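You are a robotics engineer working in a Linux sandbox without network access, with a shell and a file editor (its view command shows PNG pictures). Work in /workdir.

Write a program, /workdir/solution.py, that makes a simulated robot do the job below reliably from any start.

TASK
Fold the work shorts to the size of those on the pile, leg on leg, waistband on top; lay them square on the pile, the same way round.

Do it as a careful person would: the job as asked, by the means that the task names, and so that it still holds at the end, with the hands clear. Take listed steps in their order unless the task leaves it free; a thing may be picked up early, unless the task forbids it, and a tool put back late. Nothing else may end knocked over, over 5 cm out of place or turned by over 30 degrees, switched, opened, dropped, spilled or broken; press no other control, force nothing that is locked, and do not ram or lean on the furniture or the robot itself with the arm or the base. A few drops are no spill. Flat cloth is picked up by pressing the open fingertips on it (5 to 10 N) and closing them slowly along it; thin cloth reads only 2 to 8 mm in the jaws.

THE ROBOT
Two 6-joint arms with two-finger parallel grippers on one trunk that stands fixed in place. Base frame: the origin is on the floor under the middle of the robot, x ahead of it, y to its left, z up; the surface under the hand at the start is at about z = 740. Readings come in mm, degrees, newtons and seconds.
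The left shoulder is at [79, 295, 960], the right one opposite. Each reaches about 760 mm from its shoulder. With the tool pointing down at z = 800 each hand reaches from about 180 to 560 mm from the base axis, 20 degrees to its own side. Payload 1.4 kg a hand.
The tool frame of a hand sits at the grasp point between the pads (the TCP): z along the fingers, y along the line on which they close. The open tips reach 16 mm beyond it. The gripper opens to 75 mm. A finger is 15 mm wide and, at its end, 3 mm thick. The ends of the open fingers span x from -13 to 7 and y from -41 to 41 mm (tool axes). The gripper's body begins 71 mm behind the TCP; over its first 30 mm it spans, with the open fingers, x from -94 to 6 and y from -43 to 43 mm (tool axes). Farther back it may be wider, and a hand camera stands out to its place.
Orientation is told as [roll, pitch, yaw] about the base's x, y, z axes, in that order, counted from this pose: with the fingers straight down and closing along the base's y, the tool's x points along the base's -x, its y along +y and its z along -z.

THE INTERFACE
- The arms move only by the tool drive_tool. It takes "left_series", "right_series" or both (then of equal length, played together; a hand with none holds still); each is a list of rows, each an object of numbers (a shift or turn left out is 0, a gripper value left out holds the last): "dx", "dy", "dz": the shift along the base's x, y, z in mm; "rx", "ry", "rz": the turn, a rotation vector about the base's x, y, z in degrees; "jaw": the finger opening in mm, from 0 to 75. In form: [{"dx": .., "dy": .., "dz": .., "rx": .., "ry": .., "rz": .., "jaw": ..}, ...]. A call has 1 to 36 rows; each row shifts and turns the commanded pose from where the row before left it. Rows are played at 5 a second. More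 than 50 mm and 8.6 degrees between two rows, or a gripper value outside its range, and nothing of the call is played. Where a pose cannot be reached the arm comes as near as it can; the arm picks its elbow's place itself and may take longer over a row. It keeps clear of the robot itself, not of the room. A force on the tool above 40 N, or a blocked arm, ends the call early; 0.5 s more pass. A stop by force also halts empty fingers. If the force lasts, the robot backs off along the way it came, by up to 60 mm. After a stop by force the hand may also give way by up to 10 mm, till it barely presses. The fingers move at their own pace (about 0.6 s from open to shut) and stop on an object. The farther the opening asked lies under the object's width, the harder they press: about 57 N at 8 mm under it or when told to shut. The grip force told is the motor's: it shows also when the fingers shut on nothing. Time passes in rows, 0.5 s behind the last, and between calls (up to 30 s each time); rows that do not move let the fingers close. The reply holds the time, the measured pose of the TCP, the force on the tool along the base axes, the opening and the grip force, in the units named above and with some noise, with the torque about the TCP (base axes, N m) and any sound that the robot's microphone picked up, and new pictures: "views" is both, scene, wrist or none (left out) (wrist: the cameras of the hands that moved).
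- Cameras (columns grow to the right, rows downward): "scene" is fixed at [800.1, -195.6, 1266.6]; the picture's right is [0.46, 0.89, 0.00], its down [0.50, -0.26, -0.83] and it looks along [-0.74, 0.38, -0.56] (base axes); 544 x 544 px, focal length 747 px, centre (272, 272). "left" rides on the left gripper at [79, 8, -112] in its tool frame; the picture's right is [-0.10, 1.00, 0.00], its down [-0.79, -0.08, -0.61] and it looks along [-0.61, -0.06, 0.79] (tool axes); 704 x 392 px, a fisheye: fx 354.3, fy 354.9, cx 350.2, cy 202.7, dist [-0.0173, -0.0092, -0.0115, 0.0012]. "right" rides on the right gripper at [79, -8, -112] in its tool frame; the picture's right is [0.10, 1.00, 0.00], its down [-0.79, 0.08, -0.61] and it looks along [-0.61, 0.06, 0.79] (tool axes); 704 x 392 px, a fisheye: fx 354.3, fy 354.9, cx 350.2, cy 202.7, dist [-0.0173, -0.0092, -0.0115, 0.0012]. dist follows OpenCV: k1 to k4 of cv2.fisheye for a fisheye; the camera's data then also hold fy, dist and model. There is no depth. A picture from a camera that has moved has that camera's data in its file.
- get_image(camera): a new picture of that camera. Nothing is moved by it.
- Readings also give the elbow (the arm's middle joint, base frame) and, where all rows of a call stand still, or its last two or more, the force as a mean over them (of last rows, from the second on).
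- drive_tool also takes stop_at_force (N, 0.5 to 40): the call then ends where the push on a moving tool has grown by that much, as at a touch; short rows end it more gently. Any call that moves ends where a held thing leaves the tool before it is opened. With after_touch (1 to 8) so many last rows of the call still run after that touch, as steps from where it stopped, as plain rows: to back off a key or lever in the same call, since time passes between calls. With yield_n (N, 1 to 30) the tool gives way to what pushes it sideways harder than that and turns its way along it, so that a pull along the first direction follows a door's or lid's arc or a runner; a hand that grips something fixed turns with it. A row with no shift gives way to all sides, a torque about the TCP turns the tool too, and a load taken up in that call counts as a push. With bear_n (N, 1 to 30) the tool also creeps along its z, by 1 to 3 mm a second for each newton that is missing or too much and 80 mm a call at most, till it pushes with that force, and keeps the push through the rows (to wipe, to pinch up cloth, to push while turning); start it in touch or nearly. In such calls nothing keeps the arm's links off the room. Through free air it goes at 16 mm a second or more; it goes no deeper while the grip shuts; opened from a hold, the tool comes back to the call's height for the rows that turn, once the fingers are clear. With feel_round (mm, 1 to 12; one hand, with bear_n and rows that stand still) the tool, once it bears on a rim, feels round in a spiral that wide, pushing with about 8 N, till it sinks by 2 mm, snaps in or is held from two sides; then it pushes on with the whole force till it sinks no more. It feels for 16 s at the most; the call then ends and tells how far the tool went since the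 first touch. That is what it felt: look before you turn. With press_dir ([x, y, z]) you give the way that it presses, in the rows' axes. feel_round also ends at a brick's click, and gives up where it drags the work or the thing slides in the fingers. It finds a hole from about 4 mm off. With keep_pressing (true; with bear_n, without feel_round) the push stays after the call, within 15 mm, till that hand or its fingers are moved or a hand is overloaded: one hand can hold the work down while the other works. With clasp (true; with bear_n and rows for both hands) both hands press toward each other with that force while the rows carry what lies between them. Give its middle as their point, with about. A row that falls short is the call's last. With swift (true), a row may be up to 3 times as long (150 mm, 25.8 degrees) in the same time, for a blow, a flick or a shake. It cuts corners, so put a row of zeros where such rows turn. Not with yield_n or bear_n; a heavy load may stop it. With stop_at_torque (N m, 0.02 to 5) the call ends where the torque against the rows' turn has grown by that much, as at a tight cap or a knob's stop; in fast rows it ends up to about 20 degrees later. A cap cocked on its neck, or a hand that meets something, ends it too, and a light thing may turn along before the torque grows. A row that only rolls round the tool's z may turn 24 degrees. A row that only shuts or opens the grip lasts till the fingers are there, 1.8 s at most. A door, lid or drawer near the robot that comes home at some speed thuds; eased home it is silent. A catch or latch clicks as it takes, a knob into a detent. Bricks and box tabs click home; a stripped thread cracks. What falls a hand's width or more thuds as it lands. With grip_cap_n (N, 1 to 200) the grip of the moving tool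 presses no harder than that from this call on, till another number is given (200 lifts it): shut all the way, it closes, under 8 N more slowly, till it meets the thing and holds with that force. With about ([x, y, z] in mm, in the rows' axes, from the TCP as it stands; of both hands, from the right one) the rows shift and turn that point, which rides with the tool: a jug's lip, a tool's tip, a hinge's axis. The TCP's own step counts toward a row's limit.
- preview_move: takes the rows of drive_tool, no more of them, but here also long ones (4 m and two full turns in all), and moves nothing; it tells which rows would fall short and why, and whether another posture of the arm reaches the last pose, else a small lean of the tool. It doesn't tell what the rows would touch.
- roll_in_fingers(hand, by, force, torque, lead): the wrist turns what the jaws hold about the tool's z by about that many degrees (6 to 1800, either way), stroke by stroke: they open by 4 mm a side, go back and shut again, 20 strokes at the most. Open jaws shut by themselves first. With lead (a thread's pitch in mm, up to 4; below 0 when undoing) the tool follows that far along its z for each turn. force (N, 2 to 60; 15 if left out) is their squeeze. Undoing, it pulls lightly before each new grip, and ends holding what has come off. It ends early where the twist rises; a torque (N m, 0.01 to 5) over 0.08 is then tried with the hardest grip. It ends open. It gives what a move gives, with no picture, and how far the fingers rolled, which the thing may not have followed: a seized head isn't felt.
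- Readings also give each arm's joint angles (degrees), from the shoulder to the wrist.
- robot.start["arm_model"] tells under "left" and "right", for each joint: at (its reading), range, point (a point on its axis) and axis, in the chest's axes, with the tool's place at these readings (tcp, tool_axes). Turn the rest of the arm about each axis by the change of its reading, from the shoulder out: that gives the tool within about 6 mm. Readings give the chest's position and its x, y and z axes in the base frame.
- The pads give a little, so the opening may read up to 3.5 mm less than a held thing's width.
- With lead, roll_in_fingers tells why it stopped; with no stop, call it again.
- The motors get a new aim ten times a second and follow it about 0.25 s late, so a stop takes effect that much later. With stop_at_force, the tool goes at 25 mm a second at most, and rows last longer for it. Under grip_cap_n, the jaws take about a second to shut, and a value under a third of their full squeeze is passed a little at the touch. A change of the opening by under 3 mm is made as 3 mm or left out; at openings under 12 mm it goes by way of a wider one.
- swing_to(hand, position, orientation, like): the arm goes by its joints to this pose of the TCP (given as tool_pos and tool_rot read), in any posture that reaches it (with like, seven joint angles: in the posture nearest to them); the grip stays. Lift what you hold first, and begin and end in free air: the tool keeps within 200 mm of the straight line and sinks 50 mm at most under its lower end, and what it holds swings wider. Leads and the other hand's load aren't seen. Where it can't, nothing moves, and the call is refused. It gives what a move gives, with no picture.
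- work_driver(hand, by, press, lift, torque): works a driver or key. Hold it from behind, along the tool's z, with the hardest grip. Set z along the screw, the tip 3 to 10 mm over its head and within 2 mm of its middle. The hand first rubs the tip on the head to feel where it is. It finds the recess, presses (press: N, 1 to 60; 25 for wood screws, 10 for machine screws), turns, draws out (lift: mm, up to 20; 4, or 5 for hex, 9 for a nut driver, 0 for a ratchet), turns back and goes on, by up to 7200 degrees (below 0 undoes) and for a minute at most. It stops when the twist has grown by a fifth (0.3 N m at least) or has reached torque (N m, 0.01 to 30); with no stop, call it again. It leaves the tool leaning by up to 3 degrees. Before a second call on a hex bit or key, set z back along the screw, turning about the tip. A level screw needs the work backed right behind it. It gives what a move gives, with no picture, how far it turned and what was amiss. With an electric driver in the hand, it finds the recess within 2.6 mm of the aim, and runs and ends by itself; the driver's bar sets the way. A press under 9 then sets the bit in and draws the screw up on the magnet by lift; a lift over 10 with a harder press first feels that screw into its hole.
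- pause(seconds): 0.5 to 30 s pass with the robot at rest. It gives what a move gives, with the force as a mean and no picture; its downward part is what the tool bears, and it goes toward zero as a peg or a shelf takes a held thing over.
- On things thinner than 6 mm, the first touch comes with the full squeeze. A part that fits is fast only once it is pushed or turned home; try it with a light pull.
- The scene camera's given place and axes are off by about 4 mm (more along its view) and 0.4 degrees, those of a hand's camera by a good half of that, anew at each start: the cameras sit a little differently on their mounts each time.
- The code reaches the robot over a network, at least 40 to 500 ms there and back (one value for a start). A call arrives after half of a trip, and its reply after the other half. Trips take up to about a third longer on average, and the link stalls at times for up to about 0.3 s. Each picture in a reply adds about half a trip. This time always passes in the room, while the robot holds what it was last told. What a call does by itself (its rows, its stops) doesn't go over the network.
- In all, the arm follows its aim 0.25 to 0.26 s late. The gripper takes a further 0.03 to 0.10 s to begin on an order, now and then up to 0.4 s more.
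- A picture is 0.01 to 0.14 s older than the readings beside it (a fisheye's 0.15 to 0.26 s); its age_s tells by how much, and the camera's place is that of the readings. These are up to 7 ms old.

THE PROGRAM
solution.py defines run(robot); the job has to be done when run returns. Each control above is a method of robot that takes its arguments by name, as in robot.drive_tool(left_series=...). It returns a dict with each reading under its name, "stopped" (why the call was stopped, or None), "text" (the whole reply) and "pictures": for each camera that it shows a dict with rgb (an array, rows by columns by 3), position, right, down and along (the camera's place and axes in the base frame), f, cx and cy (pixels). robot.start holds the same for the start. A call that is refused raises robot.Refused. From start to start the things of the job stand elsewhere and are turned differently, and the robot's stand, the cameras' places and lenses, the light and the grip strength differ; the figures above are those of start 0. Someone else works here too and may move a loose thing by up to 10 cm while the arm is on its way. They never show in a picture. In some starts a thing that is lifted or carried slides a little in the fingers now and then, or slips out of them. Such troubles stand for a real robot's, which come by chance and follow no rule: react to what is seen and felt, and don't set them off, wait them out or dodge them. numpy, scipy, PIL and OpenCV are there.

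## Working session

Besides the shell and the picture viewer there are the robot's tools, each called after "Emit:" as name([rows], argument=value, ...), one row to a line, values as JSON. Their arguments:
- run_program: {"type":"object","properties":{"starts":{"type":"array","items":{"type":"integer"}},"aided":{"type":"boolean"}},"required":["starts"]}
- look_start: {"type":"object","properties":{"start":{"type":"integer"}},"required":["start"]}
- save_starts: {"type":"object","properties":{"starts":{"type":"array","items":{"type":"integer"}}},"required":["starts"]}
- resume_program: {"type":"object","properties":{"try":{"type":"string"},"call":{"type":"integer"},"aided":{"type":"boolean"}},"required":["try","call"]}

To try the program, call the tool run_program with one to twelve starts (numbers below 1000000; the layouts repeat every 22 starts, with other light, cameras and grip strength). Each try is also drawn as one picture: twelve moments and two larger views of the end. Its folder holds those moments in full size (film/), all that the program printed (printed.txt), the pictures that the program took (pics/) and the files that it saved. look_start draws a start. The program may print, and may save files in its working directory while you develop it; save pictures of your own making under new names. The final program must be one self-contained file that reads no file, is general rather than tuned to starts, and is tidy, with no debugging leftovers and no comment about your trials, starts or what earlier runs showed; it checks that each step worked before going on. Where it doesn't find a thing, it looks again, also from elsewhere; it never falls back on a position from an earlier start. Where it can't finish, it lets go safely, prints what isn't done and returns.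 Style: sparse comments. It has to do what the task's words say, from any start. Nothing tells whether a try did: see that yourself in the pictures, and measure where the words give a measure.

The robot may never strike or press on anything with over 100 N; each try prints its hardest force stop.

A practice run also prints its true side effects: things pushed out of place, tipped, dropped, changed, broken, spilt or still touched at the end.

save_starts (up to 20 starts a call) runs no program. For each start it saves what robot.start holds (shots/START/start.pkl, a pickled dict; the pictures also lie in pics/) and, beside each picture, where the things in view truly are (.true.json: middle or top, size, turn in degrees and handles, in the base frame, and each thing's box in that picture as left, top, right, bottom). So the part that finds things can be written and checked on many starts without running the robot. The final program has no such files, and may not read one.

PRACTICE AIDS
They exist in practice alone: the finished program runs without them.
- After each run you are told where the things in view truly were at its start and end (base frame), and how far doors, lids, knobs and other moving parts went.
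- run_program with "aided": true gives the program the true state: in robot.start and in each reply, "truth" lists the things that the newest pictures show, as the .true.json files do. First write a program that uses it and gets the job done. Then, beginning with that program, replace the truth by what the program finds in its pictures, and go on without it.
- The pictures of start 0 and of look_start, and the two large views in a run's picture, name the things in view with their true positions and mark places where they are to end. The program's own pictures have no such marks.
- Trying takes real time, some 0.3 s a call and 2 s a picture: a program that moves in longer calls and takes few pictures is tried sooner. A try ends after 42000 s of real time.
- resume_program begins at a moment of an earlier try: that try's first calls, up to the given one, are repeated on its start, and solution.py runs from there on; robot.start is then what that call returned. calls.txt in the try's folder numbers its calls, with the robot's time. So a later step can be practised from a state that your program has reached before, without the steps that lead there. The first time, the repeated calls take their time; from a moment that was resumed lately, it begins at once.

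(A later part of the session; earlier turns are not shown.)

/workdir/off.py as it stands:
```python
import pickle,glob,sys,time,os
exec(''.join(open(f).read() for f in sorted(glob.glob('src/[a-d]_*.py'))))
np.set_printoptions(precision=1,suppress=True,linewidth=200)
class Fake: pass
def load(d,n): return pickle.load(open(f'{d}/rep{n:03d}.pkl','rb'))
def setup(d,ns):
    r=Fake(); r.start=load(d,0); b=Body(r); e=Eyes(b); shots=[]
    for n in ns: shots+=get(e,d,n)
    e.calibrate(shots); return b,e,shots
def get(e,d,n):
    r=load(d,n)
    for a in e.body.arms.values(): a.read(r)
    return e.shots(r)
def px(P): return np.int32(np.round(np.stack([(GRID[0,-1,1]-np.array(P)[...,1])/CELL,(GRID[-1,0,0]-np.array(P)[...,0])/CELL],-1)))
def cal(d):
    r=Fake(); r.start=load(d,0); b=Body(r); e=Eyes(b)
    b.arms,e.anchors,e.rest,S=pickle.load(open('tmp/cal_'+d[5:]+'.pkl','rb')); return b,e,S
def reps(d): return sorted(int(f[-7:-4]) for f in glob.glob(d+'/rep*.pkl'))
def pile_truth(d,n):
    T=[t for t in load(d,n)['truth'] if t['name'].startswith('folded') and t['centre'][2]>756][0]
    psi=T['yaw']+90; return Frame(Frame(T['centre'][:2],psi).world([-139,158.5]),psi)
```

```bash
cd /workdir; cat src/e_*.py
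```

```text
def across(body, line, span, rise, roll=35):
    """Poses of both hands on the cross fold, the left one at the line's origin."""
    return body.pair_like((line.at(0, 0, rise), line.yaw - 90, 46, roll), (line.at(0, -span, rise), line.yaw - 90, 0, roll),
                          width=35, costs=(1.5, 1.5, 0.3))


class Landing:
    """How the shorts, hanging by their cross fold, come to lie on the pile.

    They are laid partly on the pile along a line that the left arm can follow, swung square
    about the left hand, and drawn home by the right hand alone, which they follow like a cart.
    """

    RUN, LOW, REACH = 280.0, 27.0, 762.0
    AXLE = np.array([0.57, -0.305])

    def __init__(self, body, pile, home, span, lengths):
        self.body, self.frame, self.home, self.span = body, pile.frame, np.array(home), span
        self.top = pile.height + 11 - TABLE
        self.drawbar = self.AXLE * [pile.length, pile.width] - self.home
        for _, *choice in sorted(self.choices(), key=lambda choice: choice[0])[:20]:
            try:
                self.plan(*choice, *lengths)
                return
            except Trouble:
                continue
        raise Trouble("the pile is out of reach")

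    def choices(self):
        """Ways within the arms' length: cost, end of the laying line, its turn after the swing, and the way home."""
        left, right = (self.body.arms[hand].base for hand in HANDS)
        for draw in range(60, 271, 15):
            for aside in range(-20, draw // 2, 5):
                start = self.home + spin(heading(self.drawbar)) @ [draw, aside]
                for slew in range(0, 60, 2):
                    # The cloth trails the hands, so they swing a little past square.
                    past = -min(slew / 8, 3.5)
                    line = Frame(self.frame.world(start + spin(past) @ [0, self.span]), self.frame.yaw + slew)
                    ends = line.world([[0, 0], [self.RUN, 0], [self.RUN, -self.span]])
                    spare = self.REACH - np.linalg.norm(ends - [left, left, right], axis=1)
                    if spare.min() > 0:
                        strain = max(slew - 30, 0) + 0.3 * max(17 - spare[0], 0) + max(270 - line.origin[0], 0)
                        detour, way = min((self.way_home(start, bend) for bend in np.arange(-0.3, 0.8, 0.1)), key=lambda x: x[0])
                        yield slew + draw / 8 + strain + detour, line, self.frame.yaw + past, way
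                        break

    def way_home(self, start, bend):
        """A bent way for the right hand, and its cost, which grows if the shorts would end askew."""
        corner = start + (self.home - start) * [0.5 - bend, 0.5 + bend]
        way = np.vstack([np.linspace(start, corner, 11)[1:], np.linspace(corner, self.home, 11)[1:]])
        axle = start + self.drawbar
        for point in way:
            axle = point + (axle - point) * np.linalg.norm(self.drawbar) / np.linalg.norm(axle - point)
        return 12 * abs(heading(axle - self.home) - heading(self.drawbar)) + 70 * bend ** 2, way[4::5]

    def plan(self, line, swung, way, waist, legs):
        low = self.top + self.LOW
        profile = [(self.RUN, waist - 2), (self.RUN, waist - 42), (250, waist - 72), (210, legs - 44), (165, legs - 66),
                   (120, legs - 94), (70, 80), (30, 45), (0, self.LOW)]
        self.laying = [across(self.body, Frame(line.world([run, 0]), line.yaw), self.span, self.top + rise)
                       for run, rise in profile]
        self.squaring = [across(self.body, Frame(line.origin, yaw), self.span, low) for yaw in np.linspace(line.yaw, swung, 5)[1:]]
        self.drawing = [self.drawn_to(self.frame.at(*point, low)) for point in way]
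        self.info = line.origin, wrap(line.yaw - self.frame.yaw), self.frame.local(self.squaring[-1]["right"][0]) - self.home, way[1] - self.home

    def drawn_to(self, place):
        return {"right": self.body.arms["right"].pose_like(place, self.frame.yaw - 90, 0, 35, width=35, costs=(1, 1, 0.5))}


class Job:
    SURVEY = [((520, 200, 935), -20, 20), ((300, 450, 960), -5, -8), ((310, 230, 960), -95, 0)]
    HEM_GRIP, WAIST_GRIP, HOVER = 62.0, 33.0, 45.0
    SKEW, OFF, HEM_OFF, LEAST = 5.0, -3.0, 4.0, 2.8
    HOME = np.array([32.0, -20.0])

    def __init__(self, robot):
        self.body = Body(robot)
        self.arms, self.eyes = self.body.arms, Eyes(self.body)
        self.left_to_do = "the shorts are neither folded nor on the pile"

    def run(self):
        self.survey()
        self.persist(self.fold_lengthwise, self.find_open)
        self.find_halved()
        self.left_to_do = "the shorts lie leg on leg but are not folded across or on the pile"
        self.persist(self.fold_across, self.find_halved)
        self.inspect()

    def persist(self, step, find):
        for attempt in range(3):
            try:
                return step(attempt)
            except Again as reason:
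                print(f"Once more: {reason}.")
                find()
        step(3)

    # Looking

    def pictures(self):
        return [self.eyes.locate(shot) for shot in self.eyes.shots()]

    def look(self, *stations):
        shots = []
        for station in stations:
            poses = {hand: self.arms[hand].pose_like(*view, width=OPEN) for hand, view in station.items()}
            self.body.swing(poses, jaw=14, views="both", rest=1)
            shots += self.pictures()
        return shots

    def look_over(self, centre, attempt):
        x, y = np.clip(centre, [400, -120], [500, 150]) + np.multiply(attempt, [-15, 0])
        side, z = 200 + 35 * attempt, 975 + 20 * attempt
        return self.look({"left": ((x + 45, y + side, z), -28, 0), "right": ((x + 45, y - side, z), 28, 0)},
                         {"left": ((x - 110, y + side, z), -88, -8), "right": ((x - 110, y - side - 30, z), 88, -8)})

    def look_at_pile(self, attempt=0):
        x, y = max(self.pile_centre[0], 300) + 20 * attempt, self.pile_centre[1]
        places = [(x, max(y + side, self.arms["right"].wall + 200), 990 + 20 * attempt) for side in (120, -50)]
        shots = self.look(*({"right": (place, -90, -25)} for place in places))
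        return [shot for shot in shots if shot.arm is self.arms["right"]]

    def survey(self):
        shots = self.eyes.shots()
        for (x, y, z), yaw, lean in self.SURVEY:
            self.body.swing({"left": ((x, y, z), aim(yaw, lean)), "right": ((x, -y, z), aim(-yaw, lean))},
                            views="both" if y > 400 else "wrist", rest=1)
            shots += self.eyes.shots()
        self.eyes.calibrate(shots)
        self.arms["right"].wall = table_end(shots)
        pieces = patches(*cloth_map(shots))
        if len(pieces) < 2:
            shots = self.look_over((450, 120), 1) + self.look_over((450, -120), 2)
            pieces = patches(*cloth_map(shots))
        if len(pieces) < 2:
            raise Trouble("the shorts and their pile are not both to be seen")
        self.centre, self.pile_centre = (cells.mean(axis=0) for cells, _ in pieces[:2])
        self.shorts = None
        self.find_open(shots)

    def find_open(self, shots=()):
        for attempt in range(3):
            pieces = patches(*cloth_map(shots or self.look_over(self.centre, attempt)))
            shots = ()
            if not pieces:
                continue
            cells, self.rim = pieces[0]
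            self.centre, self.lie = cells.mean(axis=0), Shorts(cells, self.rim)
            if self.lie.flat:
                self.shorts = self.shorts or self.lie
                return
        raise Trouble("the shorts are not seen to lie open and flat")

    def find_halved(self):
        shorts = self.shorts
        seam = np.arange(shorts.crotch, shorts.length)
        outline = np.vstack([shorts.rim[shorts.rim[:, 1] < 0], np.c_[seam, 0 * seam]])
        for attempt in range(3):
            centre = self.half.world(outline.mean(axis=0))
            pieces = patches(*cloth_map(self.look_over(centre, attempt)))
            if not pieces:
                continue
            cells, self.rim = min(pieces, key=lambda piece: np.linalg.norm(piece[0].mean(axis=0) - centre))
            guess = Frame(self.half.origin + cells.mean(axis=0) - centre, self.half.yaw)
            self.half, self.share = fit_outline(outline, self.rim, guess)
            if self.share > 0.7:
                u, v = self.half.local(self.rim).T
                self.ends = np.percentile(u[np.abs(v + 110) < 50], [20, 80])
                return
        raise Trouble("the legs do not lie on each other")

    def find_pile(self):
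        for attempt in range(3):
            self.pile = Pile(self.shorts, self.look_at_pile(attempt), self.pile_centre)
            self.pile_centre = self.pile.centre
            if self.pile.found:
                return
        raise Trouble("the pile's edges are not to be made out")

    def pile_moved(self):
        """Takes up the pile's new place if the last pictures show it elsewhere."""
        shots = [shot for shot in self.pictures() if shot.arm is self.arms["right"]]
        seen = Pile(self.shorts, shots, self.pile_centre, self.pile)
        corners = [[0, 0], [self.pile.length, -self.pile.width]]
        if not seen.found or np.abs(seen.frame.world(corners) - self.pile.frame.world(corners)).max() < 16:
            return False
        self.pile, self.pile_centre = seen, seen.centre
        return True

    # Gripping

    def grip_pose(self, hand, place, yaw, lean=0.0, width=OPEN):
        return self.arms[hand].pose_like(place, yaw, lean, width=width, costs=(4, 1, 0), rise=self.HOVER)

    def clear_of(self, poses, aside):
        return {hand: self.arms[hand].pose_like(place + [0, aside if hand == "left" else -aside, 130],
                                                *angles_of(axes) * [1, 0.7, 1], width=OPEN)
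                for hand, (place, axes) in poses.items()}

    def approach(self, poses, others=None):
        """Hovers over the grips and makes sure that the cloth still lies where it was seen."""
        high = self.clear_of(poses, 50)
        self.body.swing({**high, **(others or {})}, jaw=OPEN)
        self.body.swing(raised(poses, self.HOVER), views="both", rest=1)
        blue, seen = cloth_map(self.pictures())
        away = cKDTree(self.rim).query(border(blue > 0, seen & (blue <= 0)))[0]
        self.away = away[away < 110]
        if len(self.away) > 150 and np.percentile(self.away, 45) > 12:
            self.body.swing(high)
            raise Again("the shorts have been moved")

    def pinch(self, poses, width, force):
        """Presses the open fingertips on the cloth, closes them along it and lifts it a little."""
        body = self.body
        body.move(raised(poses, 18), step=15, jaw=width)
        body.settle(poses)
        body.move(poses, step=6, push=-2 * UP)
        body.press(poses, force)
        if not body.jaws(poses, np.multiply(width, [0.8, 0.6, 0.4, 0, 0]), tries=1):
            body.press(poses, force)
            body.jaws(poses, [0, 0])
        grips = {hand: (self.arms[hand].pose()[0], axes) for hand, (_, axes) in poses.items()}
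        body.move(raised(grips, 30), step=10, push=1.5 * UP)
        return grips

    def make_sure(self, hand, least, *pinches):
        """Spreads the pinched cloth out again unless the hand's opening fits the layers that it is to hold."""
        if self.arms[hand].holds(least):
            return
        for grips in pinches:
            self.spread(grips)
        raise Again(f"the {hand} hand missed some of the cloth")

    def spread(self, grips):
        full = {hand: pose for hand, pose in grips.items() if self.arms[hand].holds()}
        if full:
            self.body.move(raised(full, 2), step=8, push=-2 * UP)
            self.body.press(full, 7)
        self.body.jaws(grips, [20, 40, 60, OPEN])
        self.body.move(raised(grips, self.HOVER), step=15, push=0 * UP)
        self.body.swing(self.clear_of(grips, 90))

    def carry(self, *stages, **options):
        self.body.move(*stages, **options)
        for hand in stages[-1]:
            if not self.arms[hand].holds():
                raise Trouble(f"the cloth slipped from the {hand} hand")

    def drop_ridge(self, grips):
        self.body.move(raised(grips, 14), step=15, push=0 * UP)
        self.body.jaws(grips, [20, 40])
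        self.body.move(raised(grips, 70))

    # Leg on leg

    def bring_near(self, attempt):
        """Draws the shorts toward the left arm till it reaches their waistband."""
        frame = self.lie.frame
        waist = frame.world([self.shorts.length - self.WAIST_GRIP, 0]) - self.arms["left"].base
        if np.linalg.norm(waist) < 672:
            return False
        way = spin(90 + np.clip(0.4 * (frame.origin[0] - 190), -20, 40))[:, 0]
        far = min(range(0, 300, 5), key=lambda length: max(np.linalg.norm(waist + length * way), 640))
        along, across = way @ spin(frame.yaw)
        u = np.clip(0.45 * self.shorts.length + 250 * along / across, 50, self.shorts.length - 50)
        poses = {"left": self.grip_pose("left", frame.at(u, self.lie.half_width(u) - 50, 2), frame.yaw)}
        self.approach(poses)
        grips = self.pinch(poses, 60, 10 + 2 * attempt)
        self.make_sure("left", 2.8 if attempt < 2 else 1, grips)
        grips = {"left": self.arms["left"].pose_like(grips["left"][0] + np.r_[far * way, 0], *angles_of(poses["left"][1]), rise=70)}
        self.body.move(raised(grips, 25), step=15)
        self.drop_ridge(grips)
        self.centre = self.centre + far * way
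        self.find_open()
        return True

    def left_aside(self):
        return {"left": self.arms["left"].pose_like((520, max(self.centre[1], 0) + 280, 920), -20, 30)}

    def close_legs(self, attempt):
        """A pinch at the crotch draws the legs together, so that one grip spans both inseams."""
        frame, gap = self.lie.frame, self.lie.between_legs(self.HEM_GRIP)[1]
        if gap < 32:
            return False
        poses = {"right": self.grip_pose("right", frame.at(self.shorts.crotch + 12, 0, 2), frame.yaw)}
        self.approach(poses, self.left_aside())
        self.drop_ridge(self.pinch(poses, min(gap + 8, OPEN), 8 + 2 * attempt))
        self.find_open()
        return True

    def grip_centre_seam(self, attempt):
        frame, force = self.lie.frame, 8 + 2 * attempt
        middle = self.lie.between_legs(self.HEM_GRIP)[0]
        hem = {"right": self.grip_pose("right", frame.at(self.HEM_GRIP, middle + self.HEM_OFF, 2), frame.yaw)}
        waist = {"left": self.grip_pose("left", frame.at(self.shorts.length - self.WAIST_GRIP, self.OFF, 2), frame.yaw, 30)}
        self.approach(hem, self.left_aside())
        hem = self.pinch(hem, 72, force)
        self.make_sure("right", 2.6, hem)

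        # The right wrist leans away to let the left arm pass.
        place, (yaw, lean, _) = hem["right"][0] + 22 * UP, angles_of(hem["right"][1])
        passing = [self.arms["left"].joints_for(*raised(waist, rise)["left"]) for rise in (0, self.HOVER)]
        for roll in range(0, 41, 8):
            aside = self.arms["right"].pose_like(place, yaw, lean, roll)
            if min(self.body.gap({"left": q, "right": self.arms["right"].joints_for(*aside)}, 40) for q in passing) > 60:
                break
        self.body.move({"right": aside})
        self.body.swing(raised(waist, self.HOVER))
        waist = self.pinch(waist, OPEN, force)
        self.make_sure("left", 4 if attempt < 2 else 1, waist, hem)
        return {**waist, **hem}, roll

    def fold_lengthwise(self, attempt):
        """Hangs the shorts by their centre seam and lays them down sideways, one leg on the other."""
        for prepare in (self.bring_near, self.close_legs):
            if prepare(attempt):
                prepare(attempt)
        grips, aside = self.grip_centre_seam(attempt)
        span = np.linalg.norm(grips["left"][0] - grips["right"][0]) - 3
        leans = {hand: angles_of(axes)[1] for hand, (_, axes) in grips.items()}
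        hem = self.shorts.half_width(0) - 70
        waist = self.shorts.half_width(self.shorts.length) - 32

        def held(x, y, yaw, hem_rise, waist_rise, rolls=(0, 0)):
            line = Frame([x, y], yaw)
            far = line.at(np.sqrt(span ** 2 - (hem_rise - waist_rise) ** 2), 0, waist_rise)
            return self.body.pair_like((far, yaw - 9, min(leans["left"], 44), rolls[0]),
                                       (line.at(0, 0, hem_rise), yaw, leans["right"], rolls[1]), costs=(1, 1.5, 0.7))

        def laid(share, hem_rise, waist_rise, roll=0):
            return held(*first + share * (last - first), hem_rise, waist_rise, (roll, roll))

        first, last = np.array([340.0, -270.0, 33.0]), np.array([245.0, 110.0, 26.0])
        x, y, _ = grips["right"][0]
        self.body.move(held(x + 10, y - 30, self.lie.frame.yaw + 6, 130, 110, (0, aside)),
                       held(x + 40, y - 90, 15, hem + 45, waist + 60, (0, aside)), laid(0, hem + 45, waist + 55), rest=2)
        hanging = all(arm.holds() for arm in self.arms.values())
        self.body.move(laid(0.03, hem + 35, waist + 36), laid(0.2, hem + 4, waist + 15), step=20)
        self.body.move(laid(0.42, hem - 32, waist - 2), laid(0.62, hem - 80, waist - 20), step=20)
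        self.body.move(laid(0.78, hem - 145, waist - 62, -10), laid(0.91, 52, 50, -20), laid(1, 20, 20, -25), step=20, push=0 * UP)
        self.body.jaws(HANDS, [25, 50])
        self.body.move(laid(1.07, 28, 28, -20), laid(1.1, 100, 100, -10), step=20)
        self.half = Frame(Frame(last[:2], last[2]).world([-self.HEM_GRIP, 60]), last[2] - 5)
        if not hanging:
            print("The shorts slipped from a hand while they hung.")

    # Across, and onto the pile

    def fold_across(self, attempt):
        """Hangs the halved shorts by their cross fold and lays them on the pile, legs first."""
        self.find_pile()
        half, body = self.half, self.body
        waist = self.pile.length - 16
        legs = self.shorts.length - waist
        fold, inset = self.ends.mean() + (legs - waist) / 2, 30 + 5 * attempt
        outer = inset + 15 - self.shorts.half_width(legs)
        poses = {"left": self.grip_pose("left", half.at(fold, -inset, 4), half.yaw - 90, 46),
                 "right": self.grip_pose("right", half.at(fold - self.SKEW, outer, 4), half.yaw - 90)}
        self.approach(poses)
        grips = self.pinch(poses, OPEN, 9 + 2 * attempt)
        self.make_sure("left", self.LEAST, grips)
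        self.make_sure("right", 4.6 if attempt < 3 else 1, grips)

        place = grips["left"][0][:2]
        span = np.linalg.norm(place - grips["right"][0][:2]) - 1
        self.carry(across(body, Frame(place, half.yaw), span, 150, 5),
                   across(body, Frame(place + [20, -20], half.yaw), span, waist + 30, 20),
                   across(body, Frame(place + [130, -170], half.yaw), span, waist + 30, 20), step=20, views="wrist", rest=1)
        self.pile_moved()
        gathered = max(self.shorts.length - np.ptp(self.ends) - 15, 0)
        home = self.HOME + [0.4 * gathered, half.local(grips["right"][0])[1]]
        landing = self.plan = Landing(body, self.pile, home, span, (waist, legs))
        self.carry(landing.laying[0], rest=2)
        self.left_to_do = "the folded shorts do not lie square on the pile"
        body.move(*landing.laying[1:-3], step=20)
        body.move(*landing.laying[-3:], step=20, push=0.4 * UP)
        body.move(*landing.squaring, step=12)
        self.release("left", landing.squaring[-1], [-12, 45, 18], [0, 90, 110])
        self.draw_home(landing)
        self.release("right", landing.drawing[-1], [-35, 0, 22], [-35, 20, 110])

    def draw_home(self, landing):
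        arm = self.arms["right"]
        for stage in landing.drawing:
            goal = stage["right"][0]
            pull = goal - arm.aimed()[0]
            self.carry(stage, step=12, push=pull / np.linalg.norm(pull) + 0.4 * UP)
        for _ in range(2):
            short = (goal - arm.pose()[0]) * [1, 1, 0]
            if np.linalg.norm(short) > 4:
                self.carry(landing.drawn_to(arm.aimed()[0] + 0.8 * np.clip(short, -15, 15)))

    def release(self, hand, poses, *shifts):
        """Opens a hand and draws it off the fold by shifts along the pile's axes."""
        place, axes = poses[hand]
        self.body.jaws([hand], [20, 35])
        places = place + np.array(shifts) @ turn([0, 0, self.pile.frame.yaw]).T
        self.body.move(*({hand: self.arms[hand].pose_like(spot, *angles_of(axes), width=35, costs=(1, 1, 0.5))} for spot in places),
                       step=20, push=0 * UP)

    def inspect(self):
        self.body.swing({"left": self.arms["left"].pose_like((400, 150, 960), -30, 10)})
        shots = self.look_at_pile()
        self.body.swing({"right": self.arms["right"].pose_like((330, -200, 990), 0, 0)})
        overhang = self.out = self.pile.overhang(shots)
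        self.shots = shots
        if overhang is None:
            raise Trouble("the pile is not to be seen")
        if overhang.max() > 25:
            raise Trouble(f"they reach {overhang.max():.0f} mm beyond its edge")


def run(robot):
    job = Job(robot)
    try:
        job.run()
        print("The shorts are folded and lie on the pile.")
    except (Trouble, robot.Refused) as trouble:
        print(f"Not done: {job.left_to_do} ({trouble}).")
        job.body.let_go()
```

```bash
cd /workdir; cat src/dev.py exp.py; ls runs | tail -40; ls runs/035_start276
```

```text
import time, pickle, os, re, builtins
np.set_printoptions(precision=1,suppress=True,linewidth=200)
def print(*a,**k):
    with open('out.txt','a') as f: builtins.print(*a,file=f)
def which(): return int(re.search(r'start(\d+)',os.getcwd())[1])
DEV=dict(n=0,t0=time.time(),log=[],truth=None,pile=None,call=0)
def dev_keep(r,body=None):
    if r.get('pictures'):
        pickle.dump(dict(body.reply if body else {},**r),open(f"rep{DEV['call']:03d}.pkl",'wb'))
    for t in r.get('truth') or []:
        if t.get('name')=='work shorts': DEV['truth']=t; print('   T',np.int32(t['own_corners']).tolist(),'neck',np.int32(t['neck']),'top',t['top_z'],'open',t['lies_open'])
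        elif t['centre'][2]>756: DEV['pile']=t
_drive=Body.drive; _init=Body.__init__
def dev_init(s,robot):
    _init(s,robot); dev_keep(robot.start)
def dev_drive(s,series,**o):
    st={h:(s.arms[h].goal.copy(),s.arms[h].command.copy(),s.arms[h].push.copy()) for h in HANDS}
    ok=_drive(s,series,**o); r=s.reply; DEV['call']+=1
    print(f"#{DEV['call']} t {r['t']} real {time.time()-DEV['t0']:.0f} rows {len(next(iter(series.values())))} gap {s.gap({h:a.q for h,a in s.arms.items()},max(a.width for a in s.arms.values())):.0f}",(r['stopped'] or '')[:150])
    for h in series:
        a=s.arms[h]; p,R=a.pose(); g,G,_=a.true_chain(st[h][0])
        print(f"    {h[0]} {p} err{p-g}{turn_vector(R@G.T)} F{r[h+'_contact_force']} w{r[h+'_width']} g{r[h+'_finger_force']}")
    for l in r['text'].split('\n'):
        if 'reach' in l or 'sound' in l or 'heard' in l: print('    !!',l[:220])
    DEV['log'].append(dict({k:v for k,v in r.items() if k!='pictures'},st=st,series=series,o=o)); pickle.dump(DEV['log'],open('log.pkl','wb'))
    dev_keep(r)
    return ok
Body.drive=dev_drive; Body.__init__=dev_init
def final_look(j,poses):
    S=[]
    for g in poses:
        j.body.swing({h:j.arms[h].pose_like(*v,width=75) for h,v in g.items()},jaw={h:14 for h in g},views='both',rest=1); S+=j.look()
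    return S
def mosaic(shots,name,height=TABLE+6):
    G=np.dstack(np.meshgrid(np.arange(850,100,-1.),np.arange(500,-850,-1.),indexing='ij'))
    acc=np.zeros(G.shape[:2]+(3,)); tot=np.zeros(G.shape[:2])
    for s in shots:
        clear=cv2.morphologyEx((s.cloth|s.wood).astype(np.uint8),cv2.MORPH_CLOSE,np.ones((11,11)))
        clear=cv2.erode(cv2.morphologyEx(clear,cv2.MORPH_OPEN,np.ones((9,9))),np.ones((5,5)))
        rise=s.place[2]-height; far=((G-s.place[:2])**2).sum(2)+rise**2
        w=s.from_above(clear,G,height)*(rise**2/far)**14
        acc+=w[...,None]*s.from_above(s.rgb,G,height); tot+=w
    im=(acc/np.maximum(tot,1e-300)[...,None]).astype(np.uint8)[...,::-1].copy()
    for x in range(200,850,100):
        for y in range(-800,500,100): cv2.circle(im,(500-y,850-x),2,(0,255,255) if y else (0,0,255),-1)
    cv2.imwrite(name,im)
def resumed(robot,d,call):
    d='/workdir/runs/'+d; now=robot.start
    def load(n): return pickle.load(open(f'{d}/rep{n:03d}.pkl','rb'))
    class R:
        start=load(0)
        def __getattr__(s,n): return getattr(robot,n)
    j=Job(R()); shots=[]
    for n in range(4):
        r=load(n)
        for a in j.arms.values(): a.read(r)
        shots+=j.eyes.shots(r)
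    j.eyes.calibrate(shots); j.first=shots
    L=pickle.load(open(d+'/log.pkl','rb'))[call-1]
    for h,a in j.arms.items():
        a.read(now); a.goal,a.command,a.push=L['st'][h]
    j.body.reply=now; dev_keep({'truth':L.get('truth')}); DEV['call']=call
    return j
def rel():
    T=DEV['pile']; psi=T['yaw']+90; Q=Frame(Frame(T['centre'][:2],psi).world([-139,158]),psi)
    print('REL',Q.local(np.array(DEV['truth']['own_corners']+[DEV['truth']['neck']])).round().astype(int).tolist(),DEV['truth']['top_z'],'C',Q.local(np.array(DEV['truth']['corners'])).round().astype(int).tolist(),T['centre'],T['yaw'])
    return Q
VAR={}
def after(name,f):
    g=getattr(Job,name)
    def h(s,*a,**k):
        print('>>',name)
        try: r=g(s,*a,**k)
        except Trouble:
            if name in('inspect','find_halved'): f(s,None)
            raise
        f(s,r); return r
    setattr(Job,name,h)
def tr(F):
    T=DEV['truth']
    return (F.local(np.array(T['own_corners']+[T['neck']])).round().astype(int).tolist(),T['top_z']) if T else ''
def d_look(s,r): DEV['S']=r
def d_open(s,r):
    L=s.lie; print('OPEN',L.frame.origin,round(L.frame.yaw,1),'len',round(L.length),'crotch',round(L.crotch,1),'gap',np.array(L.between_legs(62)),'wall',s.arms['right'].wall,tr(L.frame))
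    if DEV.get('S'): mosaic(DEV['S'],'open.png')
def d_half(s,r): print('HALF',s.half.origin,round(s.half.yaw,1),round(s.share,2),getattr(s,'ends',0),tr(s.half)); mosaic(DEV['S'],'half.png')
def d_pile(s,r):
    p=s.pile; print('PILE',p.centre,round(p.frame.yaw,1),'L',round(p.length),'h',round(p.height),round(p.share,2),round(p.cover,2),DEV['pile'] and (DEV['pile']['centre'],DEV['pile']['yaw']+90))
def d_end(s,r):
    mosaic(s.shots,'end.png',780); print('OUT',s.out,*(np.round(x) for x in s.plan.info),s.plan.home)
    if DEV['pile']: rel()
after('look_over',d_look); after('find_open',d_open); after('find_halved',d_half); after('find_pile',d_pile); after('inspect',d_end)
after('approach',lambda s,r:print('AWAY',len(s.away),len(s.away) and np.percentile(s.away,[25,45,65])))
after('pinch',lambda s,r:print('GRIP',{h:(p.round().tolist(),angles_of(R).round().tolist(),s.arms[h].width) for h,(p,R) in r.items()}))
after('release',lambda s,r:DEV['pile'] and rel())
_run=run
def run(robot):
    for k,v in VAR.get(which(),{}).items(): setattr(Job if hasattr(Job,k) else Landing,k,v)
    try: _run(robot)
    except Exception:
        import traceback; print(traceback.format_exc()); raise

_pi=Pile.__init__
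def pi(s,*a):
    _pi(s,*a)
    if len(a)>3: print('AGAIN',s.found,s.centre-a[3].centre,getattr(s,'share',0),getattr(s,'cover',0))
Pile.__init__=pi
029_start198
029_start199
029_start200
029_start202
029_start203
029_start205
029_start206
029_start208
029_start209
029_start211
029_start213
029_start215
030_start221
030_start229
030_start231
030_start237
030_start238
030_start243
030_start251
030_start253
030_start259
030_start260
030_start273
030_start275
031_start202
032_start206
033_start260
034_start275
035_start276
035_start278
035_start280
035_start281
035_start283
035_start284
035_start286
035_start288
035_start289
035_start290
035_start292
035_start295
calls.txt
end.png
film.png
half.png
log.pkl
open.png
out.txt
printed.txt
rep000.pkl
rep001.pkl
rep002.pkl
rep003.pkl
rep005.pkl
rep015.pkl
rep016.pkl
rep018.pkl
rep039.pkl
rep040.pkl
rep041.pkl
rep042.pkl
rep044.pkl
rep056.pkl
rep057.pkl
rep058.pkl
rep059.pkl
rep061.pkl
rep068.pkl
rep082.pkl
rep083.pkl
solution.py
```

```bash
cd /workdir; ls runs/031_start202 runs/032_start206 runs/033_start260 runs/034_start275; tail -25 runs/033_start260/solution.py; cat t40.py; cat devlib.py
```

```text
runs/031_start202:
calls.txt
film.png
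log.pkl
out.txt
printed.txt
rep000.pkl
rep025.pkl
rep026.pkl
rep027.pkl
solution.py

runs/032_start206:
calls.txt
film.png
log.pkl
out.txt
printed.txt
rep000.pkl
rep025.pkl
rep026.pkl
rep027.pkl
solution.py

runs/033_start260:
calls.txt
film.png
log.pkl
out.txt
printed.txt
rep000.pkl
rep039.pkl
rep040.pkl
rep041.pkl
solution.py

runs/034_start275:
calls.txt
film.png
log.pkl
out.txt
printed.txt
rep000.pkl
rep041.pkl
rep042.pkl
rep043.pkl
solution.py
    class R:
        start=load(0)
        def __getattr__(s,n): return getattr(robot,n)
    j=Job(R()); shots=[]
    for n in range(4):
        r=load(n)
        for a in j.arms.values(): a.read(r)
        shots+=j.eyes.shots(r)
    j.eyes.calibrate(shots); j.first=shots
    L=pickle.load(open(d+'/log.pkl','rb'))[call-1]
    for h,a in j.arms.items():
        a.read(now); a.goal,a.command,a.push=L['st'][h]
    j.body.reply=now; dev_keep({'truth':L.get('truth')}); DEV['call']=call
    return j
def rel():
    T=DEV['pile']; psi=T['yaw']+90; Q=Frame(Frame(T['centre'][:2],psi).world([-139,158]),psi)
    print('REL',Q.local(np.array(DEV['truth']['own_corners']+[DEV['truth']['neck']])).round().astype(int).tolist(),DEV['truth']['top_z'],'C',Q.local(np.array(DEV['truth']['corners'])).round().astype(int).tolist(),T['centre'],T['yaw'])
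    return Q
RES={202:('029_start202',24),260:('030_start260',38),275:('030_start275',40),191:('028_start191',23),206:('029_start206',24)}
def run(robot):
    j=resumed(robot,*RES[which()]); b=j.body; a=j.arms['right']; a.shut=True
    p,R=a.aimed()
    b.swing({'left':j.arms['left'].pose_like((p[0]+10,p[1]+250,930),-88,0,width=75)},views='both',rest=1)
    for dz in (40,100):
        b.move({'right':a.pose_like(p+[dz*.15,0,dz],*angles_of(R))},views='both',rest=1)
exec(open('off.py').read())
def arms_of(d):
    f='tmp/off_'+d[5:]+'.pkl'
    if not os.path.exists(f): pickle.dump({h:a.offsets for h,a in setup(d,range(4))[0].arms.items()},open(f,'wb'))
    r=Fake(); r.start=load(d,0); b=Body(r)
    for h,o in pickle.load(open(f,'rb')).items(): b.arms[h].set_offsets(o)
    return b.arms
def cloth(l): return [t for t in l['truth'] if t['name']=='work shorts'][0]
def jawrows(l,h): return [r.get('jaw') for r in l['series'].get(h,[])]
if __name__=='__main__':
  for d in sys.argv[1:]:
    L=pickle.load(open(d+'/log.pkl','rb')); A=arms_of(d)
    ks=[i for i,l in enumerate(L) if jawrows(l,'left')==[25,50]]
    if not ks: continue
    k=[i for i,l in enumerate(L[:ks[0]]) if jawrows(l,'right')[-2:]==[0,0]][-1]
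    w=[i for i,l in enumerate(L[:ks[0]]) if jawrows(l,'left')[-2:]==[0,0]][-1]
    a=A['right']; a.read(L[k-1]); p0,R0=a.pose(); a.read(L[k]); p1=a.pose()[0]
    c0,c1=np.array(cloth(L[k-1])['own_corners']),np.array(cloth(L[k])['own_corners'])
    b=A['left']; b.read(L[w]); c2=np.array(cloth(L[w])['own_corners'])
    e=np.array(cloth(L[ks[0]+1])['own_corners']); F=Frame(e[1,:2],20.7)
    print(d[5:],'before',np.array([c0[:2,1].mean()-p0[1],c0[0,1]-c0[1,1]]),'roll',angles_of(R0)[2].round(1),'after',np.array([c1[:2,1].mean()-p1[1],c1[0,1]-c1[1,1]]),L[k]['right_width'],'-> hem',F.local(e[0]),'| waist',(c2[2:,1].mean()-b.pose()[0][1]).round(),F.local(e[3])-F.local(e[2]))
import time, pickle, os, re
np.set_printoptions(precision=1,suppress=True,linewidth=200)
H=('left','right')
def pose(r,h):
    return np.array(r[h+'_tool_pos'],float), Rot.from_euler('xyz',r[h+'_tool_rot'],degrees=True).as_matrix()@DOWN
def ori(yaw=0,rx=0,ry=0): return rv([rx,ry,0])@rv([0,0,yaw])@DOWN
def which(): return int(re.search(r'start(\d+)',os.getcwd())[1])
class Bot:
    def __init__(s,robot):
        s.robot=robot; s.r=robot.start; s.n=0; s.log=[]; s.t0=time.time(); s.truth=None; s.pile=None
        s.cmd={h:pose(s.r,h) for h in H}; s.exact={h:s.r['t']==0 for h in H}
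        s.keep(s.r,'start')
    def show(s,tag,hs=H):
        r=s.r
        print(tag,'t',r['t'],f'real {time.time()-s.t0:.0f}',(r['stopped'] or '')[:90],*[f"\n    {h[0]} {r[h+'_tool_pos']} {r[h+'_tool_rot']} F{r[h+'_contact_force']} w{r[h+'_width']} g{r[h+'_finger_force']} cmd{s.cmd[h][0]}" for h in hs],flush=True)
        for l in r['text'].split('\n'):
            if 'reach' in l or 'sound' in l: print('    !!',l[:220])
    def drive(s,rows,tag='',**kw):
        s.r=s.robot.drive_tool(**{h+'_series':v for h,v in rows.items()},**kw)
        if s.r['stopped'] or 'bear_n' in kw or 'out of reach' in s.r['text']:
            for h in rows: s.cmd[h]=(pose(s.r,h)[0],pose(s.r,h)[1] if 'out of reach' in s.r['text'] else s.cmd[h][1]); s.exact[h]=False
        s.show(tag,list(rows))
        s.log.append(dict({k:v for k,v in s.r.items() if k!='pictures'},cmd=dict(s.cmd),exact=dict(s.exact),rows=rows,kw=kw,tag=tag)); pickle.dump(s.log,open('log.pkl','wb'))
        if s.r.get('pictures'): s.keep(s.r,tag)
        return s.r
    def keep(s,r,tag=''):
        pickle.dump(dict(r,tag=tag),open(f'rep{s.n:03d}.pkl','wb')); s.n+=1
        for t in r.get('truth') or []:
            if t.get('name')=='work shorts': s.truth=t; print('   T',np.int32(t['own_corners']).tolist(),'neck',np.int32(t['neck']),'top',t['top_z'],'open',t['lies_open'])
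            elif t['centre'][2]>756: s.pile=t
    def look(s,tag='look'): return s.drive({h:[{'dx':0}] for h in H},tag,views='both')
    def go(s,*goals,step=25,turn=6,jaw=None,tag='go',hold=0,**kw):
        hs=[h for h in H if any(h in g for g in goals) or kw.get('views')]
        rows={h:[] for h in hs}
        for goal in goals:
            goal={h:goal.get(h,s.cmd[h]) for h in hs}
            d={h:(np.array(p,float)-s.cmd[h][0],np.degrees(Rot.from_matrix(R@s.cmd[h][1].T).as_rotvec())) for h,(p,R) in goal.items()}
            n=int(max(1,*[np.ceil(max(np.linalg.norm(a)/step,np.linalg.norm(b)/turn)) for a,b in d.values()]))
            for h,(a,b) in d.items():
                row=dict(zip(('dx','dy','dz','rx','ry','rz'),map(float,np.r_[a,b]/n)))
                if jaw is not None and h in jaw: row['jaw']=jaw[h]
                rows[h]+=[row]*n
                s.cmd[h]=(np.array(goal[h][0],float),goal[h][1])
        for h in hs: rows[h]+=[{'dx':0}]*hold
        n=len(rows[hs[0]])
        for i in range(0,n,36):
            k=dict(kw)
            if i+36<n: k.pop('views',None)
            s.drive({h:rows[h][i:i+36] for h in hs},tag,**k)
        return s.r
    def pinch(s,hs,n=12,w=75,**kw):
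        return s.drive({h:[{'jaw':float(j),'dz':-.05} for j in np.linspace(w,0,n+1)[1:]]+[{'dx':0}]*3 for h in hs},'pinch',**kw)
import builtins
def print(*a,**k):
    with open('out.txt','a') as f: builtins.print(*a,file=f)
```

```bash
cd /workdir; cat off.py; cat > t54.py <<'E'
import pickle,cv2,numpy as np,glob
rows=[]
for d in ['031_start202','033_start260','032_start206','034_start275']:
    fs=sorted(glob.glob(f'runs/{d}/rep*.pkl'))[1:]
    ims=[pickle.load(open(f,'rb'))['pictures'] for f in fs]
    rows.append(np.hstack([i['right']['rgb'] for i in ims]))
cv2.imwrite('tmp/a.png',np.vstack(rows)[...,::-1])
E
python3 t54.py; python3 t40.py runs/035_* runs/030_* runs/029_*
```

```text
import pickle,glob,sys,time,os
exec(''.join(open(f).read() for f in sorted(glob.glob('src/[a-d]_*.py'))))
np.set_printoptions(precision=1,suppress=True,linewidth=200)
class Fake: pass
def load(d,n): return pickle.load(open(f'{d}/rep{n:03d}.pkl','rb'))
def setup(d,ns):
    r=Fake(); r.start=load(d,0); b=Body(r); e=Eyes(b); shots=[]
    for n in ns: shots+=get(e,d,n)
    e.calibrate(shots); return b,e,shots
def get(e,d,n):
    r=load(d,n)
    for a in e.body.arms.values(): a.read(r)
    return e.shots(r)
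def px(P): return np.int32(np.round(np.stack([(GRID[0,-1,1]-np.array(P)[...,1])/CELL,(GRID[-1,0,0]-np.array(P)[...,0])/CELL],-1)))
def cal(d):
    r=Fake(); r.start=load(d,0); b=Body(r); e=Eyes(b)
    b.arms,e.anchors,e.rest,S=pickle.load(open('tmp/cal_'+d[5:]+'.pkl','rb')); return b,e,S
def reps(d): return sorted(int(f[-7:-4]) for f in glob.glob(d+'/rep*.pkl'))
def pile_truth(d,n):
    T=[t for t in load(d,n)['truth'] if t['name'].startswith('folded') and t['centre'][2]>756][0]
    psi=T['yaw']+90; return Frame(Frame(T['centre'][:2],psi).world([-139,158.5]),psi)
035_start276 before [  0.6 577. ] roll -0.5 after [  1.7 516. ] 4.4 -> hem [ 74.8 186.6] | waist 3.0 [38.4 11.1]
035_start278 before [ -3.7 560. ] roll -0.1 after [-15. 470.] 4.8 -> hem [ 8.5 22.5] | waist 6.0 [-47.4  50. ]
035_start280 before [ -1.3 567. ] roll -0.3 after [ -3.7 488. ] 3.7 -> hem [3.4 6.2] | waist -0.0 [-3.  11.8]
035_start281 before [ -4.2 571. ] roll -0.1 after [ -3.1 488. ] 4.0 -> hem [-26.   21.6] | waist 11.0 [-17.5 -18. ]
035_start283 before [  0.6 509. ] roll 0.0 after [ -2.7 497. ] 7.0 -> hem [-5.6 10.7] | waist 4.0 [-6.7 -0.7]
035_start284 before [ -2.6 566. ] roll -0.1 after [ -2.3 487. ] 3.7 -> hem [-5.6 10.7] | waist 5.0 [-7.1  3.8]
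035_start286 before [ -6.3 589. ] roll 0.1 after [ -5.1 508. ] 3.5 -> hem [-13.9  25.5] | waist -3.0 [-12.8  11.3]
035_start288 before [ -5.4 562. ] roll -0.4 after [ -7.1 486. ] 9.9 -> hem [37.  15.9] | waist -1.0 [-23.1  -7.3]
035_start289 before [ -3. 563.] roll 0.3 after [ -1.5 485. ] 3.6 -> hem [-3.1 17.2] | waist -2.0 [-17.6   9.9]
035_start290 before [ -2.3 575. ] roll 0.3 after [ -4.1 494. ] 5.1 -> hem [-23.   26.9] | waist 5.0 [-21.1   3.7]
035_start292 before [  0.8 574. ] roll -0.1 after [  1.1 492. ] 3.8 -> hem [1.2 6. ] | waist -0.0 [-1.6  7. ]
035_start295 before [ -5. 577.] roll 0.3 after [ -3.2 493. ] 4.1 -> hem [-20.1  20.4] | waist 8.0 [-15.2  -0.7]
030_start221 before [  0.7 570. ] roll -0.2 after [  1.4 483. ] 3.6 -> hem [ 0.5 12.6] | waist 5.0 [-14.9   0.3]
030_start229 before [ -0. 564.] roll -0.1 after [  5.6 477. ] 5.0 -> hem [-9.6  5.8] | waist 6.0 [-6.2  3.4]
030_start231 before [ -2.2 567. ] roll 0.3 after [  1.2 497. ] 6.1 -> hem [-15.8  17.7] | waist 2.0 [-13.   -0.4]
030_start237 before [  0.5 570. ] roll 0.0 after [  2.7 483. ] 6.4 -> hem [-9.4  3.5] | waist 5.0 [-3.1 -5.3]
030_start238 before [  2.8 498. ] roll 0.3 after [  5.1 485. ] 6.8 -> hem [-0.1 -3.2] | waist 1.0 [-0.9  8.9]
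030_start243 before [  0.6 467. ] roll -0.2 after [ 14. 434.] 4.9 -> hem [-0.4 -9.5] | waist -2.0 [-5.3 17. ]
030_start251 before [ -1.1 585. ] roll 0.0 after [  5.6 489. ] 3.5 -> hem [-13.3  15.7] | waist 14.0 [-14.2 -14.9]
030_start253 before [  2.1 570. ] roll -0.2 after [  5.5 500. ] 6.5 -> hem [-16.   19.9] | waist 5.0 [-10.8  -0.2]
030_start260 before [  3.1 559. ] roll 0.1 after [  7.2 475. ] 3.7 -> hem [49.7 24. ] | waist 1.0 [-16.9  20.3]
030_start273 before [  6.1 578. ] roll 0.1 after [  7.2 480. ] 3.4 -> hem [-16.2  13.6] | waist 8.0 [-2.2 -0.2]
030_start275 before [  3.3 579. ] roll 0.3 after [  9.2 478. ] 5.2 -> hem [-37.9  10. ] | waist -3.0 [-7.4 19.9]
029_start198 before [  1.6 557. ] roll 0.1 after [  1.8 476. ] 3.8 -> hem [ 0.6 -9.8] | waist 5.0 [-4.3  2.7]
029_start199 before [  0.4 578. ] roll 0.1 after [ -1. 494.] 5.2 -> hem [-8.3 14.9] | waist 5.0 [-15.   -2.9]
029_start200 before [ -2.3 530. ] roll -0.1 after [ -0.6 447. ] 4.4 -> hem [-17.8  15.3] | waist 4.0 [-14.5  -7.3]
029_start202 before [ -1. 556.] roll 0.1 after [-10.2 454. ] 3.7 -> hem [37.4  8.3] | waist 6.0 [-22.5  -0.1]
029_start203 before [ -3.7 565. ] roll 0.1 after [ -3.1 486. ] 3.8 -> hem [-8.2  9.5] | waist 8.0 [-17.2  -3.1]
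029_start205 before [  0.8 558. ] roll -0.0 after [  1.5 466. ] 3.6 -> hem [-17.4  16.2] | waist 9.0 [-13.3  -1.4]
029_start206 before [ -0.2 563. ] roll -0.1 after [  3.3 471. ] 3.6 -> hem [-14.1  10.7] | waist 5.0 [-9.8 -0.6]
029_start208 before [ -0.1 560. ] roll 0.3 after [  2.3 469. ] 3.6 -> hem [-1.8 -4.7] | waist 4.0 [-14.3  -1. ]
029_start209 before [-19.2 554. ] roll -0.1 after [-17.4 467. ] 3.2 -> hem [-26.2  40.9] | waist 10.0 [-1.2 -6. ]
029_start211 before [ -1.6 565. ] roll -0.3 after [ -2.6 487. ] 3.6 -> hem [-4.8  7.2] | waist 7.0 [-10.2   7. ]
029_start213 before [  2.2 554. ] roll -0.1 after [  4.3 475. ] 4.1 -> hem [-4.7  1.8] | waist 8.0 [-9.9  4.8]
029_start215 before [ -4.9 570. ] roll 0.7 after [ -6.1 496. ] 6.4 -> hem [-13.9  17. ] | waist 4.0 [-9.4  3.5]Traceback (most recent call last):
  File "/workdir/t54.py", line 6, in <module>
    rows.append(np.hstack([i['right']['rgb'] for i in ims]))
                           ~^^^^^^^^^
KeyError: 'right'
```

View /workdir/tmp/a.png

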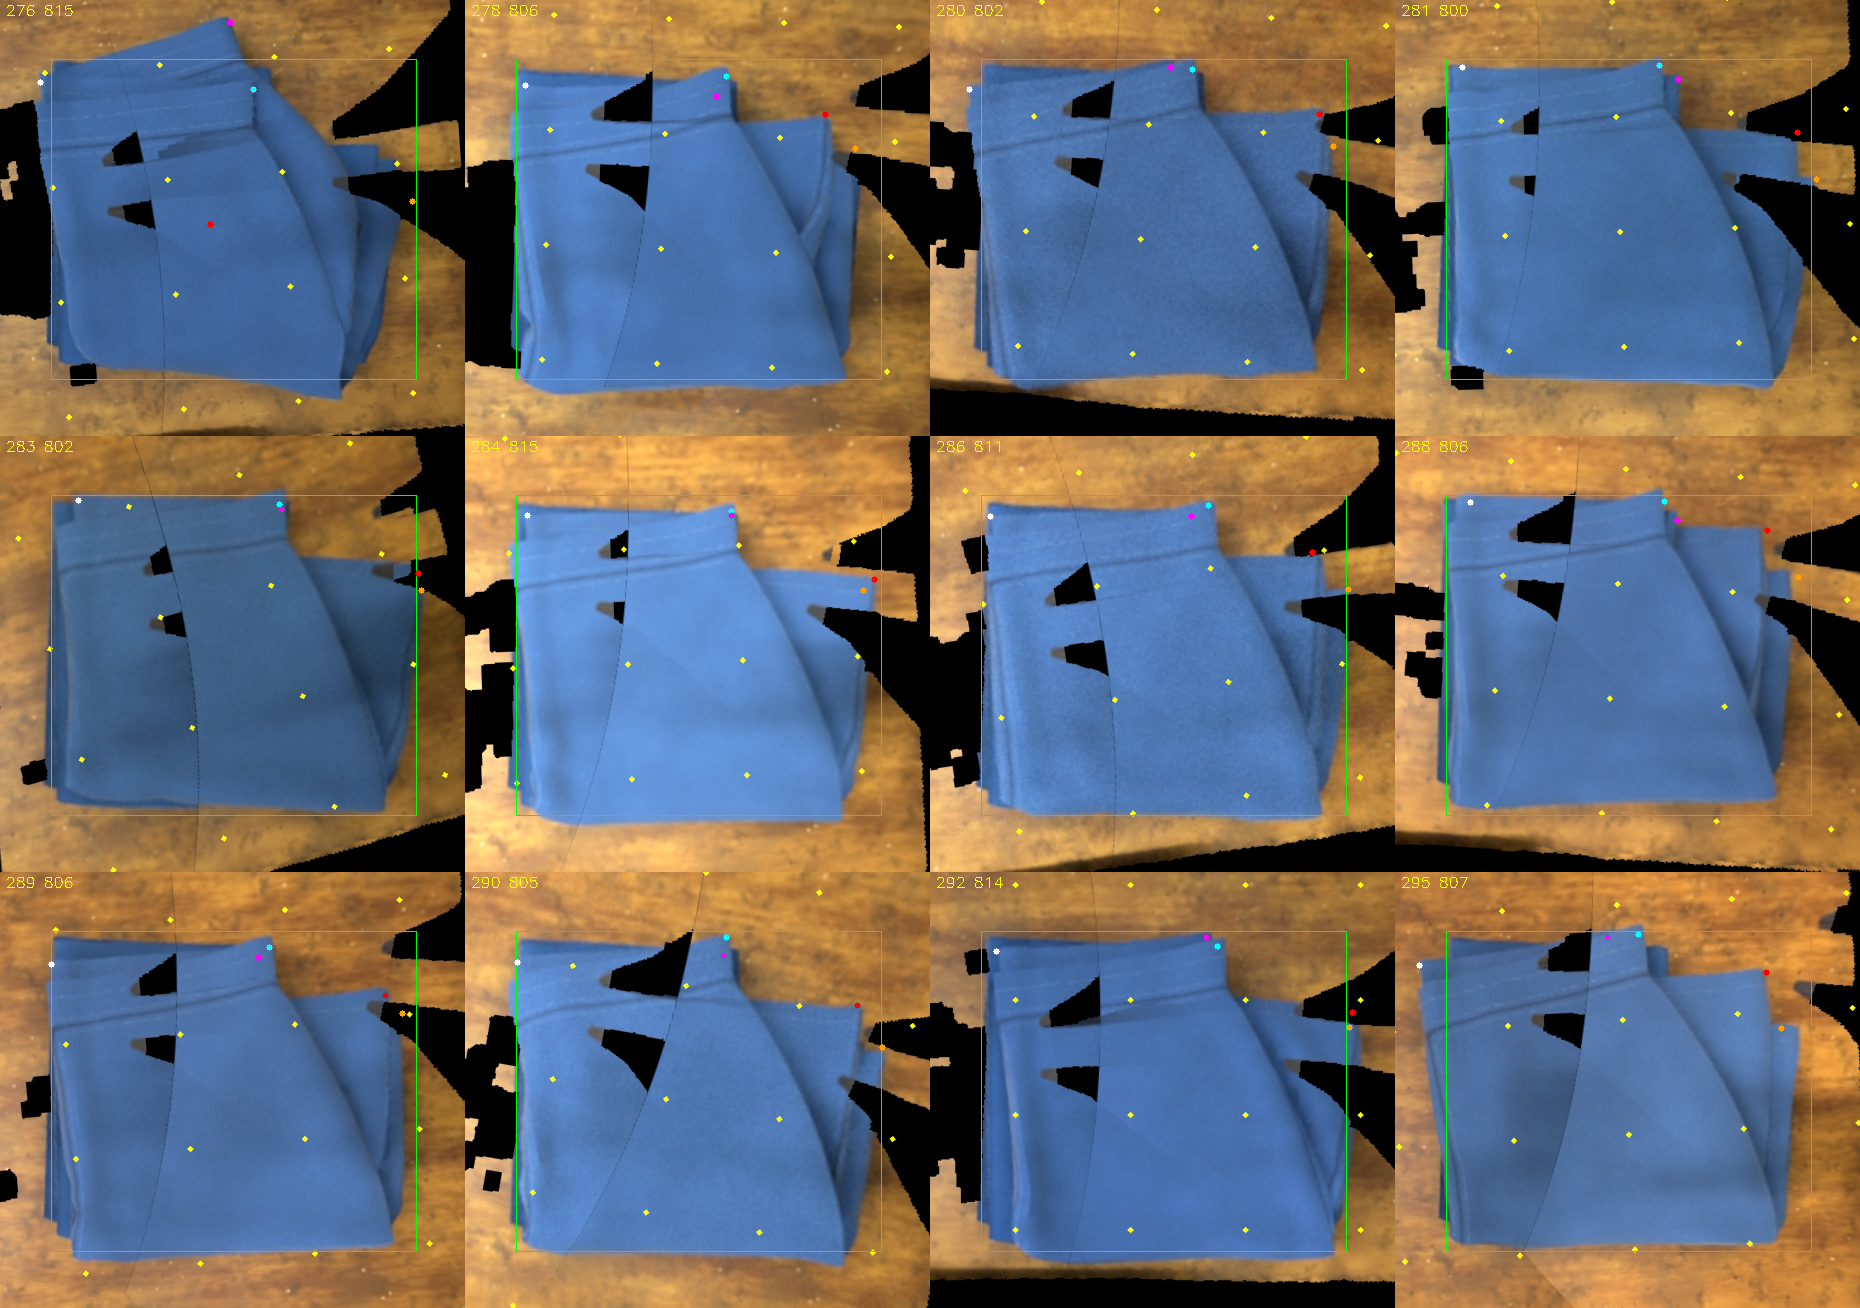

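```bash
cd /workdir; cat > t54.py <<'E'
import pickle,cv2,numpy as np,glob
rows=[]
for d in ['031_start202','033_start260','032_start206','034_start275']:
    fs=sorted(glob.glob(f'runs/{d}/rep*.pkl'))[1:]
    ims=[pickle.load(open(f,'rb'))['pictures'] for f in fs]
    rows.append(np.hstack([(i.get('right') or i['left'])['rgb'] for i in ims]))
cv2.imwrite('tmp/a.png',np.vstack(rows)[...,::-1])
E
python3 t54.py
```

```text
(no output)
```

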